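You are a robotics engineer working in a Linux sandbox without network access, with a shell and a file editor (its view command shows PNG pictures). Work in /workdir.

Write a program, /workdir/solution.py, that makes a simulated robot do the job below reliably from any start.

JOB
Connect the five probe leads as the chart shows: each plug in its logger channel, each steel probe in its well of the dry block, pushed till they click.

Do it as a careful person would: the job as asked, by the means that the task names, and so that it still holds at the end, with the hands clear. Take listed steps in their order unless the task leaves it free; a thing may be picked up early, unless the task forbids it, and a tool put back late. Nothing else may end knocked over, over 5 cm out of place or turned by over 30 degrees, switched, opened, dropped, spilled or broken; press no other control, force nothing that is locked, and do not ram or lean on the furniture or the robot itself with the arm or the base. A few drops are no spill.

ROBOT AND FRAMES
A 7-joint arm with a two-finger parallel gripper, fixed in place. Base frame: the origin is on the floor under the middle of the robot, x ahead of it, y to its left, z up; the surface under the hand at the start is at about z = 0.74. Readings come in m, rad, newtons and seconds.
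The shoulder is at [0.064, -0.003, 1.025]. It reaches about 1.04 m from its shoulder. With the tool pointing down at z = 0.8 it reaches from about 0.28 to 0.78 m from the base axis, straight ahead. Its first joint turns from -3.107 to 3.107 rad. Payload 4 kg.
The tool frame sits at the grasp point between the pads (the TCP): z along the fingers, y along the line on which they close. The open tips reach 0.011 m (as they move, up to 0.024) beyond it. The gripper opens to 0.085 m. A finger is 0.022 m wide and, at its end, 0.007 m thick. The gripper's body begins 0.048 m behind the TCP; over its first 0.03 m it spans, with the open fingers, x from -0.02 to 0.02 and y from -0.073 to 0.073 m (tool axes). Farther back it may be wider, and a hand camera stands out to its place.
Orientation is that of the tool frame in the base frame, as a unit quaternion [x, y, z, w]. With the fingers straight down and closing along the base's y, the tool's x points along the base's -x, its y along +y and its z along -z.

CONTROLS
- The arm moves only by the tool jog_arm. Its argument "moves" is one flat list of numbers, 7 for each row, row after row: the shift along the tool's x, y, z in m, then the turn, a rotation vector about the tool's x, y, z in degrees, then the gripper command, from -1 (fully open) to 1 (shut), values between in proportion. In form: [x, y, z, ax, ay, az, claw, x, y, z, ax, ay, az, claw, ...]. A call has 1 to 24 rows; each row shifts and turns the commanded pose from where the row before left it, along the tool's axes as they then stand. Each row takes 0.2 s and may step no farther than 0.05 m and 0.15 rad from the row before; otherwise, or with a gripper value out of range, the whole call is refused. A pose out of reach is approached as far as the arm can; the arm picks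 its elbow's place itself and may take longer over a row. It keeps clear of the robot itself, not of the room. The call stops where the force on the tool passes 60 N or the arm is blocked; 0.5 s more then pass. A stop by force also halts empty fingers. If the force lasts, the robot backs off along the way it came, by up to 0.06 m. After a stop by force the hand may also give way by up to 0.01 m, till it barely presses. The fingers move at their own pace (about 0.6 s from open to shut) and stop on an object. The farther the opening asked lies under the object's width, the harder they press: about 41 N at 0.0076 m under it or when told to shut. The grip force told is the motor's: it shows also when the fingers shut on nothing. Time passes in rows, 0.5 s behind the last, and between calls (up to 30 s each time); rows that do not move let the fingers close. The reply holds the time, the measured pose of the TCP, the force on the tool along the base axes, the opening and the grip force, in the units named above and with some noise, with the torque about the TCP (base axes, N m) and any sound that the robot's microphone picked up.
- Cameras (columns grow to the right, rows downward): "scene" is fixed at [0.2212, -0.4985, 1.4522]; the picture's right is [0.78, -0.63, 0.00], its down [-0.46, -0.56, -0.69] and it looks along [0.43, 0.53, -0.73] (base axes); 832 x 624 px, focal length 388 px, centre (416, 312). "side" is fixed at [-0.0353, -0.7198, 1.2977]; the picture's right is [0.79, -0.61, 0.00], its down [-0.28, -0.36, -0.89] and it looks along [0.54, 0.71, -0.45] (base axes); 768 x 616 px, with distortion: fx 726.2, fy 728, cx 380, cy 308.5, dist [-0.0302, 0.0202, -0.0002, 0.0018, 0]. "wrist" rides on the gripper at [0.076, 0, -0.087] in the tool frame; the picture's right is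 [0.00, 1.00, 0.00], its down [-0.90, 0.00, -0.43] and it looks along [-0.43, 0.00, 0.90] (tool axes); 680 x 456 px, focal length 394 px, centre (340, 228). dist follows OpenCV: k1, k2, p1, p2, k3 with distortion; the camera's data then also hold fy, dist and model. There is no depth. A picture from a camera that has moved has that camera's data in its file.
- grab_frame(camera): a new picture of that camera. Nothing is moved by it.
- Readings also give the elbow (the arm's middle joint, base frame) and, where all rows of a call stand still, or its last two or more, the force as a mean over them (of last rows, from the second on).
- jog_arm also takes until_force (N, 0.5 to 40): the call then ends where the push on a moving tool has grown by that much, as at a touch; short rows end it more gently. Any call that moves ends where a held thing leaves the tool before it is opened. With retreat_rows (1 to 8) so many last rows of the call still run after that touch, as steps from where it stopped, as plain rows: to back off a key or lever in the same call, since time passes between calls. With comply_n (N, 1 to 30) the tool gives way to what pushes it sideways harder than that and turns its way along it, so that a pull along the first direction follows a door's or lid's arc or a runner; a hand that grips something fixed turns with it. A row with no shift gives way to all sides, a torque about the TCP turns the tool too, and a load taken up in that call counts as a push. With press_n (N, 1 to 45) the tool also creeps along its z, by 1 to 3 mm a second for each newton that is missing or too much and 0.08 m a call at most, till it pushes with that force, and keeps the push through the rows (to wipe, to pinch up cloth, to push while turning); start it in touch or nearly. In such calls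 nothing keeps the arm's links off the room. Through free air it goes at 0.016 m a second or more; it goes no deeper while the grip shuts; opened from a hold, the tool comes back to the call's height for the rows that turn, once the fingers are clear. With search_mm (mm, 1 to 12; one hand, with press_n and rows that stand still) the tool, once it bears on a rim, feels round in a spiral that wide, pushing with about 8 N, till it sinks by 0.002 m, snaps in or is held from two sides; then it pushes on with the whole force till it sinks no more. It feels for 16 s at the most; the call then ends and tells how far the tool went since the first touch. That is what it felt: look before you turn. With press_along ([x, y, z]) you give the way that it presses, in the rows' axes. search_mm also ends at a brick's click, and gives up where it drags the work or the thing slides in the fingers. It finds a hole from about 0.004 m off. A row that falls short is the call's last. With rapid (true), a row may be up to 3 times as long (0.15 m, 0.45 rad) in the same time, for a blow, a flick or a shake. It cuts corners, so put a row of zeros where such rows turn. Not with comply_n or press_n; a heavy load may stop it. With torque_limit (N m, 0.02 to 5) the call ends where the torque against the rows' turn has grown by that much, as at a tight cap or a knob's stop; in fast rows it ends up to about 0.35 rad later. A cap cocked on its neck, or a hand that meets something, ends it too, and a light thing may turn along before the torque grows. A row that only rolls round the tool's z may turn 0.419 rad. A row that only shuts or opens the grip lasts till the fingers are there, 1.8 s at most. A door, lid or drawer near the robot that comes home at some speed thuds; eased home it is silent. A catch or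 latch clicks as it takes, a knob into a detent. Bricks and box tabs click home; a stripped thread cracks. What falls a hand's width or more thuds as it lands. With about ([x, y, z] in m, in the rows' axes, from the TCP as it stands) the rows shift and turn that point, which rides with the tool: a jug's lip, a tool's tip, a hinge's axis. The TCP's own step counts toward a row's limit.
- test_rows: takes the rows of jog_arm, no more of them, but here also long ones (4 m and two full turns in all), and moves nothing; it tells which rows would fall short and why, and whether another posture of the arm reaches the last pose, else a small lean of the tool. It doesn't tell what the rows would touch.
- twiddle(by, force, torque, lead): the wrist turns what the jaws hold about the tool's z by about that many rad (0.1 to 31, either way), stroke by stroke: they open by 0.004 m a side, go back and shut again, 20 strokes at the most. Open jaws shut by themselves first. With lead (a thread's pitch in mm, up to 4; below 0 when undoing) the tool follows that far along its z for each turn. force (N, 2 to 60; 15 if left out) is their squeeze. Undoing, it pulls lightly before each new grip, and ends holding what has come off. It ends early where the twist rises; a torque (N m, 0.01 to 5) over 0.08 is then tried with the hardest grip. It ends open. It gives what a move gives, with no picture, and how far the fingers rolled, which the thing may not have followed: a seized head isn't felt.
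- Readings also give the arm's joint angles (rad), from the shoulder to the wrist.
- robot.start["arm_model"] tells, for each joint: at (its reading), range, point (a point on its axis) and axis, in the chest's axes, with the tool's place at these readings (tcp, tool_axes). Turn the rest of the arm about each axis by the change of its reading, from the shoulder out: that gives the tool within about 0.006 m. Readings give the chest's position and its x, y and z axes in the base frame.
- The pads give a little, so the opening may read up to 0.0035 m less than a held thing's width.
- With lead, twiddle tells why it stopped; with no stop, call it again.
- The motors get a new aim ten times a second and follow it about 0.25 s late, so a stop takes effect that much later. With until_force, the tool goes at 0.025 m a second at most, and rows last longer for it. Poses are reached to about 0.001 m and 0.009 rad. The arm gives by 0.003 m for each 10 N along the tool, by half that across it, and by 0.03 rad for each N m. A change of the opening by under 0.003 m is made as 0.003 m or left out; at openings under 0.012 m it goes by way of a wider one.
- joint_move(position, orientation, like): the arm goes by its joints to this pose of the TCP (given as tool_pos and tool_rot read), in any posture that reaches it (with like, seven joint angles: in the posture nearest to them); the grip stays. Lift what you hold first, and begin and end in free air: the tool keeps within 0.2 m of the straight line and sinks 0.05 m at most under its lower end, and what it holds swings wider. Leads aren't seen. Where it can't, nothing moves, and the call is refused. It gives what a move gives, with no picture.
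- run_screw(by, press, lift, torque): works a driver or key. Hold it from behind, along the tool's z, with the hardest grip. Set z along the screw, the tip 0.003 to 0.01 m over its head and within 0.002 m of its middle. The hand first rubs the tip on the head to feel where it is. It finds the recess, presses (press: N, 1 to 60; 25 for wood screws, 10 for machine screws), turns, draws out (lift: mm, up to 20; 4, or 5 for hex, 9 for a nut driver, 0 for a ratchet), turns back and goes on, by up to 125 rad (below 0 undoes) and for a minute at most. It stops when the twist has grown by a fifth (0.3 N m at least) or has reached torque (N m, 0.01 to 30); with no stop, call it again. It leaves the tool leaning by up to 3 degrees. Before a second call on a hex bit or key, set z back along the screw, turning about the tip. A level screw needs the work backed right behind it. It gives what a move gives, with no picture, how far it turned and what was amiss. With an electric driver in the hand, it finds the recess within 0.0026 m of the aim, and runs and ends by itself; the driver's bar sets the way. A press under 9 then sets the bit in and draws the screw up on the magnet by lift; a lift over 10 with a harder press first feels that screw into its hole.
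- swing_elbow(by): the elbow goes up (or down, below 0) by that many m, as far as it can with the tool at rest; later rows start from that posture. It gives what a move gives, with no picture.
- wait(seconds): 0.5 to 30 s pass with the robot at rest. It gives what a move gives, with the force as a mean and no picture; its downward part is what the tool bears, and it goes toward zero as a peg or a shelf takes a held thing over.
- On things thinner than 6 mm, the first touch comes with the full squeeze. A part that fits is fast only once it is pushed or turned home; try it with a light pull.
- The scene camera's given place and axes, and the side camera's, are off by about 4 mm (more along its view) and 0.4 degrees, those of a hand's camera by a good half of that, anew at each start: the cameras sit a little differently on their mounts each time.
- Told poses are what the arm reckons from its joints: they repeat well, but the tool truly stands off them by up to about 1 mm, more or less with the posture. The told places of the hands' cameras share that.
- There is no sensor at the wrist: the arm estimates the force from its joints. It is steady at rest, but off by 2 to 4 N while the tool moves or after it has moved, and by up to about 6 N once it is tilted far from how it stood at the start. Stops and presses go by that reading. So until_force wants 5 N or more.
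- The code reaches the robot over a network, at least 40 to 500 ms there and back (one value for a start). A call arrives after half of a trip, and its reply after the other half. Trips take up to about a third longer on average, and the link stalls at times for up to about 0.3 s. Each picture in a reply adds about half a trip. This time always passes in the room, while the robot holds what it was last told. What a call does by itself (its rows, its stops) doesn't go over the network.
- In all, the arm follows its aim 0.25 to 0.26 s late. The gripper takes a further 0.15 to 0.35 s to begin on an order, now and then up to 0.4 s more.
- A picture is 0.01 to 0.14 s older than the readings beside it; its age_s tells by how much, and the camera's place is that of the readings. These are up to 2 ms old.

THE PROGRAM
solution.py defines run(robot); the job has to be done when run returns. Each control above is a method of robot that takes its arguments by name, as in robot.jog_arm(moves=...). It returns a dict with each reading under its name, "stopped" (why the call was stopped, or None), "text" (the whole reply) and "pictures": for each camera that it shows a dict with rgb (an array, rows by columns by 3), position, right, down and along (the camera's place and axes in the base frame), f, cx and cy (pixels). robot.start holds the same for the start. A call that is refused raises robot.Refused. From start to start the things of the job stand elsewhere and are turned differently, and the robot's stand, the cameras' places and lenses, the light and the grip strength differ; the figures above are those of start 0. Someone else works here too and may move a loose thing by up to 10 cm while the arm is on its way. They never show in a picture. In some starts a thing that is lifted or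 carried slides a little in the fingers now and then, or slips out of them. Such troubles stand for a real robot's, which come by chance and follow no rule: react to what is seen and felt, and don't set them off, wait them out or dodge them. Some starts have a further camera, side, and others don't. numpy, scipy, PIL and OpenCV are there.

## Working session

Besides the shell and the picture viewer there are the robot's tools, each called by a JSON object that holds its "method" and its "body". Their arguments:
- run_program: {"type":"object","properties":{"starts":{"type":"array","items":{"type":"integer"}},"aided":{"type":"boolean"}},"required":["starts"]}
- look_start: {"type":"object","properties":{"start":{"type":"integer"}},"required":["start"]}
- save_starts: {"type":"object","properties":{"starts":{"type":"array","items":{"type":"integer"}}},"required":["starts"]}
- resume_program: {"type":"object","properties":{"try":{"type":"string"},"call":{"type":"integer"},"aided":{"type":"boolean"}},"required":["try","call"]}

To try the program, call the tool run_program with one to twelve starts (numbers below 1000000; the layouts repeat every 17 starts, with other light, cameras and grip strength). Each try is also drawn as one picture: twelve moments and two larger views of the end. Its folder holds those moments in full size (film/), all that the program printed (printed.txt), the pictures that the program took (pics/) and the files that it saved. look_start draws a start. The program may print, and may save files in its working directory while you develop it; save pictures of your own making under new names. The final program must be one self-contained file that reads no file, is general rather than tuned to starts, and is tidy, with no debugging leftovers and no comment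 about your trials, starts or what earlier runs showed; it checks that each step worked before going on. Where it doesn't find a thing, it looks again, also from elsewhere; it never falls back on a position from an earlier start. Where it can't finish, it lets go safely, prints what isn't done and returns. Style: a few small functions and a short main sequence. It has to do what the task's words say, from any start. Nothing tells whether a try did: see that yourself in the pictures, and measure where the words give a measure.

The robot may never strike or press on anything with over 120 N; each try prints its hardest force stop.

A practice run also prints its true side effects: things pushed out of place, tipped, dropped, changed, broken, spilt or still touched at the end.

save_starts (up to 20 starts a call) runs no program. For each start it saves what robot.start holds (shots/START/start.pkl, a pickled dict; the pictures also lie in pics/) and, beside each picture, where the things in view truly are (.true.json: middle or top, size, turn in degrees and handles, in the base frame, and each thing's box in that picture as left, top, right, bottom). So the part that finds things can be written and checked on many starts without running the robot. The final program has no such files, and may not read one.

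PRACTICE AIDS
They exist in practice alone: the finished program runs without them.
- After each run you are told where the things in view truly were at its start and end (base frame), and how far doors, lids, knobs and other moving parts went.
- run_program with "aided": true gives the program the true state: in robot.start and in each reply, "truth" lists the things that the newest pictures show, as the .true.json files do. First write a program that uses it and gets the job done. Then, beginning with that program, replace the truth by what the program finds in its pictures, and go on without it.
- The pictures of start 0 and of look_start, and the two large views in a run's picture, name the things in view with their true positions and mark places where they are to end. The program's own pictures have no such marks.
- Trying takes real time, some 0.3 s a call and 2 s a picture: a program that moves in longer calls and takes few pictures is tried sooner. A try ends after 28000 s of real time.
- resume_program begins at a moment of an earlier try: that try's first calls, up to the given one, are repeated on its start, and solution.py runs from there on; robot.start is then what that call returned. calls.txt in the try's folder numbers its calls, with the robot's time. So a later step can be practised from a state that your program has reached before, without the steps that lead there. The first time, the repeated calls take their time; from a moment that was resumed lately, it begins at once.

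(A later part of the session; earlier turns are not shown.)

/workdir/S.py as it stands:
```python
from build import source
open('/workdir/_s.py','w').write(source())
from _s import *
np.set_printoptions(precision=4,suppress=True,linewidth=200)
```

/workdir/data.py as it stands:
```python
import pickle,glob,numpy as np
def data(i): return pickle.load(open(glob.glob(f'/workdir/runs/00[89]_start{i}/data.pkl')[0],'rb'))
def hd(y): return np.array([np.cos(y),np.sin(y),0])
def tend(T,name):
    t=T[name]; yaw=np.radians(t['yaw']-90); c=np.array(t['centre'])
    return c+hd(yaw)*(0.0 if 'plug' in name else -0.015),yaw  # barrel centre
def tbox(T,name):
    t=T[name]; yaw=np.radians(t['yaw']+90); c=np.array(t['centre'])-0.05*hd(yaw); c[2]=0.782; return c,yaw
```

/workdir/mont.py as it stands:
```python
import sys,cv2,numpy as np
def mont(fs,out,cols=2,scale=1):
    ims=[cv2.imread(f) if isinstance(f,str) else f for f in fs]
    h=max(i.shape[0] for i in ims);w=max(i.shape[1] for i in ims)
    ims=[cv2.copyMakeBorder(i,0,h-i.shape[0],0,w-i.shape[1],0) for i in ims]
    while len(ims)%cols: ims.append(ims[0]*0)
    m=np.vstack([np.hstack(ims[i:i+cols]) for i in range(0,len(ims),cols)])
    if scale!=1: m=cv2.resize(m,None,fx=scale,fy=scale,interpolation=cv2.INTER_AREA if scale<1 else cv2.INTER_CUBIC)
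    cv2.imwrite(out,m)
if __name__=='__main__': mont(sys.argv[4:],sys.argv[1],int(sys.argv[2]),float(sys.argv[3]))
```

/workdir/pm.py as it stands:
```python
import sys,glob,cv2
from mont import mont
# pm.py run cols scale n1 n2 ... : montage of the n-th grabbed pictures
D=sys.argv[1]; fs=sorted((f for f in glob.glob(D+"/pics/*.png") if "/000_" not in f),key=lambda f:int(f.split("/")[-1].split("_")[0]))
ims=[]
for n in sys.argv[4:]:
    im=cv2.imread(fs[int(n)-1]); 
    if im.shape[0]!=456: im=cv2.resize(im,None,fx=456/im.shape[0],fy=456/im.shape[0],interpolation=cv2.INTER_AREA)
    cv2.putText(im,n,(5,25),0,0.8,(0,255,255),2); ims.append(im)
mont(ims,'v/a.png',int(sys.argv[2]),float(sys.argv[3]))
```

```bash
cd /workdir && python3 pm.py runs/034_start62 3 0.7 1 2 3 4 7 11 16 && cat src/b_view.py && cat src/g_bench.py
```

```text
# ---------------------------------------------------------------- pictures

@dataclass
class Lens:
    """What is learnt about the hand camera: its shift and turn on the mount, and the colour of the table in it."""
    mount: np.ndarray
    table_colour: np.ndarray


class View:
    """A picture of the hand camera, with the tool's pose."""
    HUES = {"red": (30, 18), "yellow": (76, 14), "green": (168, 25), "blue": (256, 11)}

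    def __init__(self, picture, lens, opening):
        self.rgb = picture["rgb"].astype(np.float32)
        self.grey = self.rgb.mean(axis=2)
        self.f, self.centre = picture["f"], np.array([picture["cx"], picture["cy"]]) - 0.5
        told = np.array([picture["right"], picture["down"], picture["along"]])
        self.tool_axes = Rotation.from_matrix(told.T @ CAMERA_AXES).as_matrix()
        self.tool_place = picture["position"] - self.tool_axes @ CAMERA_PLACE
        self.opening = opening
        self.use(lens)
        self.clear_of_fingers = cv2.erode(self.clear_of([]), np.ones((7, 7)))

    def use(self, lens):
        self.lens, self.masks = lens, {}
        self.place = self.from_tool(CAMERA_PLACE + lens.mount[:3])
        self.axes = Rotation.from_rotvec(lens.mount[3:]).as_matrix() @ CAMERA_AXES @ self.tool_axes.T
        return self

    def from_tool(self, points):
        return self.tool_place + points @ self.tool_axes.T

    def project(self, points):
        q = (points - self.place) @ self.axes.T
        return q[..., :2] / np.maximum(q[..., 2:], 1e-3) * self.f + self.centre

    def ray(self, uv):
        xy = (np.asarray(uv, float) - self.centre) / self.f
        return np.concatenate([xy, np.ones_like(xy[..., :1])], axis=-1) @ self.axes

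    def on_level(self, uv, z):
        ray = self.ray(uv)
        return self.place + ray * (z - self.place[2]) / np.minimum(ray[..., 2:], -1e-3)

    def pixels_per_metre(self, point):
        return self.f / ((point - self.place) @ self.axes[2])

    def contains(self, uv, margin=0):
        return np.all((uv >= margin) & (uv <= np.array(self.grey.shape[::-1]) - 1 - margin), axis=-1)

    def warp(self, image, points):
        """The image's values at a grid of points in the room; zero outside the picture."""
        uv = self.project(points).astype(np.float32)
        return cv2.remap(image, uv[..., 0], uv[..., 1], cv2.INTER_LINEAR)

    def clear_of(self, solids):
        """1 where the picture shows neither the fingers nor one of the solids (each given by its corners)."""
        clear = np.ones(self.grey.shape, np.uint8)
        for corners in [*self.from_tool(hand_parts(self.opening)[:8].reshape(-1, 8, 3)), *solids]:
            ahead = np.linspace(corners[:, None], corners, 12).reshape(-1, 3)
            ahead = ahead[(ahead - self.place) @ self.axes[2] > 0.01]
            if len(ahead):
                cv2.fillConvexPoly(clear, cv2.convexHull(np.int32(self.project(ahead))), 0)
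        return cv2.erode(clear, np.ones((7, 7)))

    def hue_and_saturation(self):
        if "hue" not in self.masks:
            r, g, b = np.moveaxis(blur(self.rgb, 0.7) / self.lens.table_colour.astype(np.float32), 2, 0)
            u, v = r - g, (r + g - 2 * b) / 3 ** 0.5
            self.masks["hue"] = np.degrees(np.arctan2(v, u)), np.hypot(u, v) / (r + g + b + 0.15)
        return self.masks["hue"]

    def mask(self, colour):
        """How much each pixel shows that colour, from 0 to 1. White is what stands out narrow, bright and pale."""
        if colour not in self.masks:
            hue, saturation = self.hue_and_saturation()
            if colour == "white":
                size = int(0.026 * self.f / (self.place[2] - TABLE)) * 2 + 1
                ground = np.float32(cv2.medianBlur(np.uint8(self.grey), size))
                bright = ramp(blur(self.grey, 0.7), 1.05 * ground + 5, np.minimum(1.4 * ground, 215 + ground / 6) + 7)
                self.masks[colour] = bright * ramp(saturation, 0.14, 0.09)
            else:
                middle, width = self.HUES[colour]
                off = np.abs((hue - middle + 180) % 360 - 180)
                self.masks[colour] = ramp(saturation, 0.06, 0.22) * ramp(off, width + 5, width - 5)
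        return self.masks[colour]

    def clutter(self, colour):
        """How much each pixel shows a lead of another colour."""
        return np.max([self.mask(other) for other in COLOURS if other != colour], axis=0)

    def table_likeness(self):
        if "table" not in self.masks:
            ratios = blur(self.rgb, 1.5) / self.lens.table_colour.astype(np.float32)
            self.masks["table"] = ramp(self.hue_and_saturation()[1], 0.09, 0.04) * ramp(ratios.mean(axis=2), 0.45, 0.75)
        return self.masks["table"]


def table_colour(views):
    """The typical colour of the greyish, well lit pixels."""
    rgb = np.vstack([blur(v.rgb, 2)[:270:4, ::4].reshape(-1, 3) for v in views])
    grey = rgb.mean(axis=1)
    return np.median(rgb[(grey > 75) & (grey < 190) & (np.ptp(rgb, axis=1) < 0.35 * grey)], axis=0)


def grid(origin, across, along, half_across, half_along, step):
    """Points in rows and columns round origin; columns run across."""
    a, b = (np.arange(-round(h / step), round(h / step) + 1) * step for h in (half_across, half_along))
    return origin + a[None, :, None] * across + b[:, None, None] * along
# ---------------------------------------------------------------- looking over the bench

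class Bench:
    """What has been found on the table, and for each end that is in its socket whether it has clicked."""

    def __init__(self):
        self.lens = Lens(np.zeros(6), np.ones(3))
        self.boxes, self.chart, self.wiring, self.edge = {}, None, {}, None
        self.seated, self.views, self.misses, self.snags = {}, [], [], []
        self.suspects, self.combings, self.presses, self.spots = set(), Counter(), Counter(), defaultdict(list)

    @property
    def facing(self):
        return yaw_of(sum(heading(box.yaw) for box in self.boxes.values()))

    def at(self, left, behind, z=TABLE):
        """A place reckoned from the middle between the two rows of sockets."""
        middle = np.mean([box.middle for box in self.boxes.values()], axis=0)
        return at_height(middle + np.multiply.outer(left, left_of(self.facing)) + np.multiply.outer(behind, heading(self.facing)), z)

    def socket(self, colour, kind):
        return self.boxes[kind].socket(self.wiring[colour, kind])

    def loose(self, colour):
        return [kind for kind in OTHER if (colour, kind) not in self.seated]

    def solids(self):
        return [thing.corners() for thing in (*self.boxes.values(), self.chart)]

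    def clearance(self, points):
        return np.min([thing.distance(points) for thing in (*self.boxes.values(), self.chart)], axis=0)

    def inside_edge(self, points):
        place, yaw = self.edge
        return (points - place) @ heading(yaw)

    def aside(self, points):
        return np.abs((points - self.at(0, 0)) @ left_of(self.facing))

    def on_table(self, points):
        return (np.abs(self.inside_edge(points) - 0.28) < 0.3) & (self.aside(points) < 0.65)


def look_at(arm, bench, point, height, yaw=None):
    """A view from that height with the point in the part of the picture above the fingers."""
    yaw = arm.eased(arm.azimuth(point) if yaw is None else yaw, point)
    place = point + heading(yaw) * (CAMERA_PLACE[0] - 0.25 * (height - CAMERA_PLACE[2] - point[2]))
    arm.travel(Pose(arm.polar(max(flat_distance(place, arm.shoulder), 0.28), arm.azimuth(place), height), yaw))
    return arm.view(bench.lens)


def find_box(arm, views, takes):
    """The box that the views show best, or None."""
    places = [at_height(view.on_level(view.centre - [0, 70], TABLE + BOX_HEIGHT[takes]), SOCKET_Z) for view in views]
    likeness, box = max((find_top(view, Box(takes, place, arm.azimuth(place)), 0.25, 1.2) for view, place in zip(views, places)),
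                        key=lambda found: found[0])
    return box if likeness > 0.5 else None


def check_box(arm, bench, takes):
    """Notes where a box stands now; returns a near view of it."""
    for height, left in ((0.25, 0), (0.27, 0.04), (0.4, 0), (0.25, 0), (0.27, -0.04), (0.45, 0.1), (0.25, 0)):
        before = bench.boxes[takes]
        view = look_at(arm, bench, before.middle + left * left_of(before.yaw), TABLE + height, before.yaw)
        likeness, box = find_top(view, before, 0.13, 0.6)
        if likeness > 0.5:
            bench.boxes[takes] = box
            if height < 0.3 and flat_distance(box.middle, before.middle) < 0.02:
                return view
    raise Mishap(f"the box for the {takes}s was lost from sight")


def face_views(arm, bench, box):
    """Views of a box's sockets from in front, at two heights."""
    views = []
    for ahead, height in ((0.07, 0.26), (0.05, 0.16)):
        place = at_height(box.middle - ahead * heading(box.yaw), TABLE + height)
        (arm.fly if views else arm.travel)(Pose(place, arm.eased(box.yaw, place), 0.1))
        views.append(arm.view(bench.lens))
    return views


def find_boxes(arm, bench):
    """Finds both boxes, and from their sockets how the camera sits on its mount."""
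    views = []
    for radius, first in ((0.38, 1.1), (0.55, 1.1), (0.3, 0.75), (0.47, 1.45)):
        views += [look_at(arm, bench, arm.polar(radius, first - turn, TABLE), TABLE + 0.38) for turn in (0, 0.7, 1.4)]
        bench.boxes = {takes: bench.boxes.get(takes) or find_box(arm, views[-3:], takes) for takes in OTHER}
        if all(bench.boxes.values()):
            break
    else:
        raise Mishap("the logger and the dry block were not both found")
    bench.lens.table_colour = table_colour(views)
    for takes in ("probe", "plug"):
        views += [check_box(arm, bench, takes), *face_views(arm, bench, bench.boxes[takes])]
    boxes = list(bench.boxes.values())
    for reach in (0.007, 0.003):
        boxes, bench.lens = adjust(boxes, [sightings(views, box, reach) for box in boxes], views, bench.lens)
        views = [view.use(bench.lens) for view in views]
    bench.boxes = {box.takes: box for box in boxes}


def study_chart(arm, bench):
    for left, behind, height in ((0, 0.04, 0.38), (0.07, 0.02, 0.38), (-0.07, 0.02, 0.38), (0, 0, 0.33),
                                 (0.14, 0, 0.38), (-0.14, 0, 0.38), (0, -0.06, 0.42), (0, 0.08, 0.42)):
        yaw = min(bench.facing, arm.azimuth(bench.at(left, behind)) - 0.1)
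        place = bench.at(left, behind, TABLE + height) + (bench.facing - yaw) * 0.25 * left_of(yaw)
        arm.travel(arm.wound(Pose(place, yaw, 0.62)))
        found = read_chart(arm.view(bench.lens))
        if found:
            bench.chart, bench.wiring = found
            return
    raise Mishap("the chart could not be read")


def top_view(bench, views, image_of, points):
    """The mean, over the views that show each point, of what image_of makes of them; NaN where none does."""
    weights = [view.warp(np.float32(view.clear_of(bench.solids())), points)
               / np.linalg.norm(points - view.place, axis=-1) ** 4 for view in views]
    total = sum(weights)
    return sum(w * view.warp(image_of(view), points) for w, view in zip(weights, views)) / np.where(total, total, np.nan)


def find_front_edge(bench):
    """The line in front of the boxes where the table's colour ends: a place on it and the way inward."""
    best = (-np.inf, None)
    for yaw in bench.facing + np.radians(np.arange(-20, 21, 2)):
        points = grid(bench.at(0, -0.2), left_of(yaw), heading(yaw), 0.45, 0.15, 0.005)
        likeness = top_view(bench, bench.views, View.table_likeness, points)
        steps = np.nansum(likeness[4:] - likeness[:-4], axis=1)
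        best = max(best, (steps.max(), (points[steps.argmax() + 3, 90], yaw)), key=lambda found: found[0])
    return best[1]


def survey(arm, bench, wider=False):
    """Takes new views of the table beside and in front of the boxes."""
    stations = [(0.36, 0.1), (0.33, -0.08), (0, -0.1), (-0.33, -0.08), (-0.36, 0.1)]
    if wider:
        stations = [(0.4, 0.25), (0.5, 0.05), (0.2, 0.1), (0.15, -0.12), (-0.15, -0.12), (-0.2, 0.1), (-0.5, 0.05), (-0.4, 0.25)]
    if (arm.pose.place - bench.at(0, 0)) @ left_of(bench.facing) < 0:
        stations.reverse()
    arm.open_to(0.085)
    bench.views = bench.views * wider + [look_at(arm, bench, bench.at(*station), CLEAR_HEIGHT) for station in stations]
    bench.edge = bench.edge or find_front_edge(bench)


def loose_ends(bench, colour, views):
    """The ends of that lead that lie on the table, the clearest first."""
    groups = []
    found = [end for view in views for end in find_ends(view, colour, view.clear_of(bench.solids()))]
    for end in sorted(found, key=lambda e: -e.quality):
        group = next((g for g in groups if flat_distance(g[0].middle, end.middle) < 0.013), None)
        if group:
            group.append(end)
        elif bench.on_table(end.middle) and bench.clearance(end.middle) > 0:
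            groups.append([end])
    return sorted((replace(g[0], quality=sum(e.quality for e in g)) for g in groups), key=lambda e: -e.quality)
```

View /workdir/v/a.png

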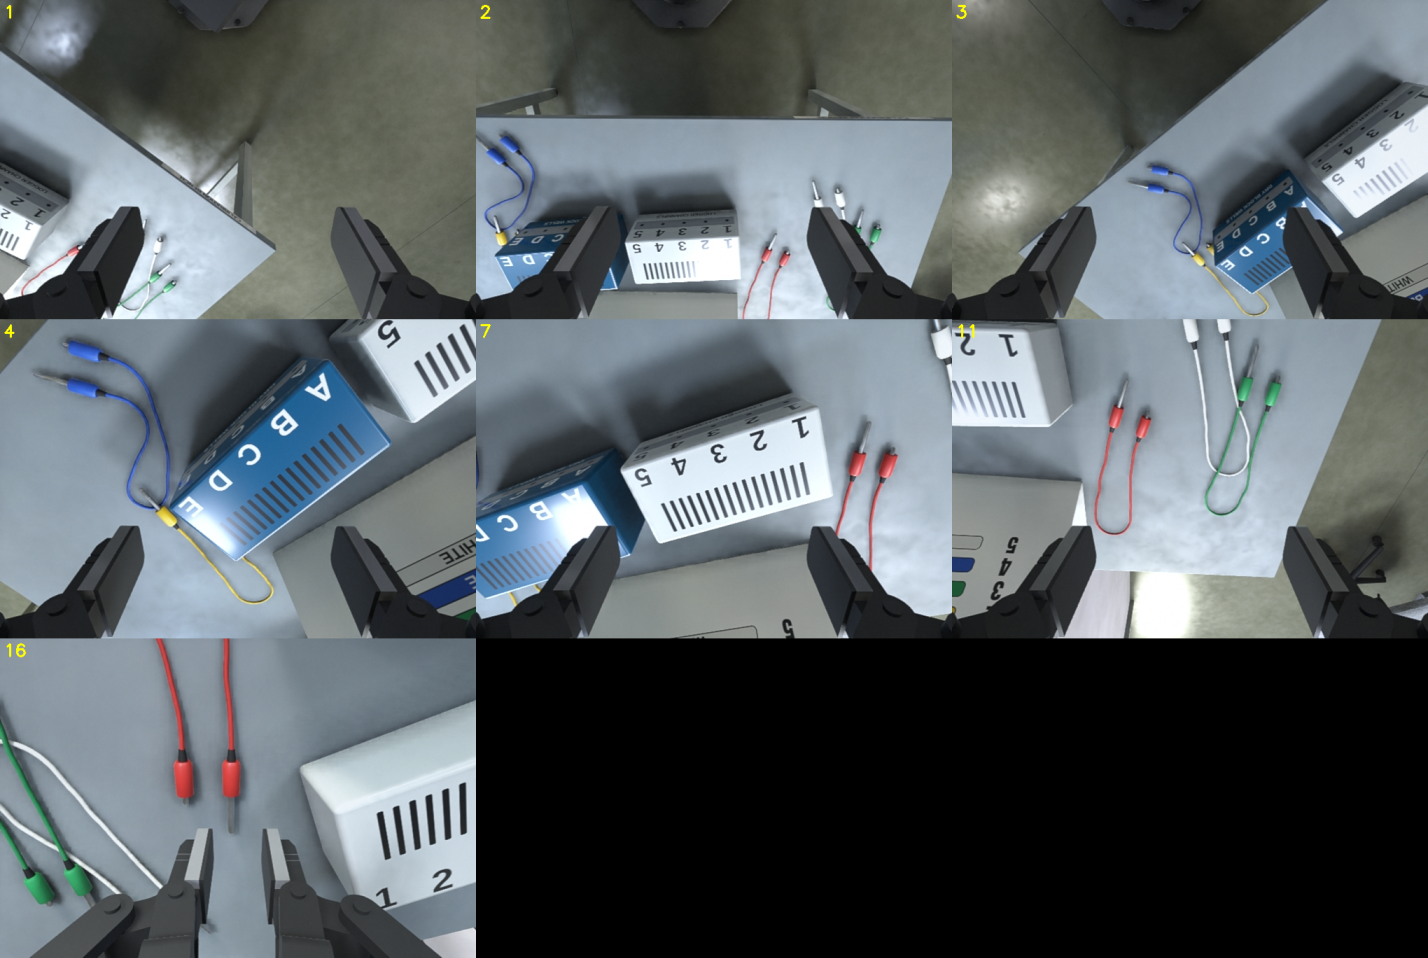

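```bash
cd /workdir && grep -n "table_colour\|hue_and_saturation\|table_likeness\|\.mask(" src/*.py; cat t_col.py; cat t_cov3.py | head -60; cat pv.py
```

```text
src/b_view.py:7:    table_colour: np.ndarray
src/b_view.py:67:    def hue_and_saturation(self):
src/b_view.py:69:            r, g, b = np.moveaxis(blur(self.rgb, 0.7) / self.lens.table_colour.astype(np.float32), 2, 0)
src/b_view.py:77:            hue, saturation = self.hue_and_saturation()
src/b_view.py:91:        return np.max([self.mask(other) for other in COLOURS if other != colour], axis=0)
src/b_view.py:93:    def table_likeness(self):
src/b_view.py:95:            ratios = blur(self.rgb, 1.5) / self.lens.table_colour.astype(np.float32)
src/b_view.py:96:            self.masks["table"] = ramp(self.hue_and_saturation()[1], 0.09, 0.04) * ramp(ratios.mean(axis=2), 0.45, 0.75)
src/b_view.py:100:def table_colour(views):
src/d_ends.py:33:    cable = view.warp(view.mask(end.colour), end.patch(0.007, 0.003, ahead=-BARREL_LENGTH / 2 - 0.016))
src/d_ends.py:52:    closed = cv2.morphologyEx(view.mask(colour), cv2.MORPH_CLOSE, cv2.getStructuringElement(cv2.MORPH_ELLIPSE, (size, size)))
src/d_ends.py:53:    return np.maximum(view.mask(colour), closed * cv2.dilate(view.clutter(colour), np.ones((5, 5))))
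src/e_chart.py:28:    pieces = cv2.findContours(np.uint8(view.mask(colour) > 0.5), cv2.RETR_EXTERNAL, cv2.CHAIN_APPROX_SIMPLE)[0]
src/g_bench.py:93:    bench.lens.table_colour = table_colour(views)
src/g_bench.py:129:        likeness = top_view(bench, bench.views, View.table_likeness, points)
src/g_hold.py:53:    tint = view.grey if hold.colour == "white" else view.mask(hold.colour) * np.ptp(view.rgb, axis=2)
src/h_grasp.py:24:                   for image_of in (lambda view: view.clutter(end.colour), lambda view: view.mask(end.colour)))
src/h_grasp.py:60:        own, other = view.mask(colour) * view.clear_of(bench.solids()), np.maximum(view.clutter(colour) - view.mask(colour), 0)
src/i_carry.py:6:        return np.maximum(view.clutter(colour), 0.15 * (1 - view.table_likeness()) * (1 - view.mask(colour)))
src/j_seat.py:181:    return sum((view.warp(view.mask(other), points) > 0.6).sum() for other in COLOURS if not bench.loose(other))
from S import *
from data import *
import collections
M=pickle.load(open('mounts.pkl','rb'))
R=collections.defaultdict(list)
for i in range(17):
    d=data(i);T=d['T']
    for o in d['out']:
        if o['tag']=='fing': continue
        v=View(o['pic'],o['last']['opening'],M[i]*[1,1,0.5,0]); b=blur(v.rgb,1)
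        def col(P):
            uv=v.project(P)
            if not v.contains(uv,5) or uv[1]>250: return None
            return b[int(uv[1]+.5),int(uv[0]+.5)]
        (a,ya),(c,yc)=tbox(T,'probe logger'),tbox(T,'dry block')
        tb=[col(at_height(tend(T,n)[0]+s*0.02*left_of(tend(T,n)[1]),0.74)) for n in T if n.endswith(('plug','probe')) for s in (-1,1)]
        tb=[t for t in tb if t is not None]
        if len(tb)<4: continue
        t=np.median(tb,0); R['table'].append(t); R['t%d'%i].append(t)
        for n in T:
            if n.endswith(('plug','probe')):
                x=col(tend(T,n)[0]+UP*0.003)
                if x is not None: R[n.split()[0]].append(x/t)
        for n,P in (('bfront',c+UP*0.05+left_of(yc)*0.02),('btop',c+UP*0.06+heading(yc)*0.036),('ltop',a+UP*0.045+heading(ya)*0.036),('lfront',a+UP*0.03+left_of(ya)*0.02),('strip',c+left_of(yc)*0.02)):
            x=col(P)
            if x is not None: R[n].append(x/t)
print([np.median(R['t%d'%i],0).round().astype(int).tolist() for i in range(17)])
for k,x in R.items():
    if k[1].isdigit(): continue
    x=np.array(x)+1e-2; f=np.c_[np.log(x[:,0]/x[:,1]),np.log(x[:,2]/x[:,1]),x.max(1)]
    print(k,len(x),'r/g',np.percentile(f[:,0],[5,25,50,75,95]).round(2),'b/g',np.percentile(f[:,1],[5,25,50,75,95]).round(2),'max',np.percentile(f[:,2],[5,25,50,75,95]).round(2))
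from pv import *
import sys
from mont import mont
def load(D,k=0):
    V=pickle.load(open(D+'/views.pkl','rb')); fs=sorted(f for f in glob.glob(D+'/pics/*.png') if '/000_' not in f)
    st=pickle.load(open(sorted(glob.glob(D+'/state_*.pkl'))[k],'rb')); b=Bench(); b.boxes={k:Box(**x) for k,x in st['boxes'].items()}; b.wiring=st['wiring']; b.seated=st['seated']; b.lens=Lens(**st['lens']); b.chart=Chart(**st['chart']); b.edge=st['edge']
    b.views=[View(pic(fs[n-1]),b.lens,0.085) for n in st['views']]; return b,st
def pair(bench,views,colour,upper):
    shifts = [np.int32(np.round(gap * heading(turn)[:2])) for turn in np.arange(8) * np.pi / 8 for gap in (4, 7, 10)]
    count = 0
    for view in views:
        own, other = view.mask(colour) * view.clear_of(bench.solids()), np.maximum(view.mask(upper) - view.mask(colour), 0)
        between = np.max([np.minimum(np.roll(own, s, (0, 1)), np.roll(own, -s, (0, 1))) for s in shifts], axis=0)
        count += bench.on_table(view.on_level(np.argwhere(between * other > 0.25)[:, ::-1], TABLE)).sum()
    return count
def top(b):
    P=grid(b.at(0,0.04),-left_of(b.facing),-heading(b.facing),0.62,0.25,0.0016)
    return np.uint8(np.nan_to_num(np.dstack([top_view(b,b.views,lambda v:v.rgb[...,i],P) for i in(2,1,0)])))
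if __name__=='__main__':
  ims=[]
  for D in sys.argv[1:]:
    b,st=load(D); C={(a,u):pair(b,b.views,a,u) for a in COLOURS for u in COLOURS if a!=u}
    print(D[-7:],' '.join(f'{u[0]}/{a[0]}:{C[a,u]}-{C[u,a]}' for a,u in C if C[a,u]>3 and C[a,u]>=C[u,a]))
    im=top(b).copy(); cv2.putText(im,D[-7:],(5,25),0,0.7,(0,255,255),2); ims.append(im)
  mont(ims,'v/a.png',2,1.0)
from S import *
import json,glob,pickle
def pic(f):
    j=json.load(open(f.replace('.png','.json'))); j={k:(np.array(v) if isinstance(v,list) else v) for k,v in j.items()}
    j['rgb']=cv2.imread(f)[...,::-1]; return j
def wrist(D): return sorted(glob.glob(D+'/pics/*wrist.png'))
def tri(obs):
    A=np.zeros((3,3));b=np.zeros(3)
    for v,uv in obs:
        r=unit(v.ray(uv)); M=np.eye(3)-np.outer(r,r); A+=M; b+=M@v.place
    return np.linalg.solve(A,b)
```

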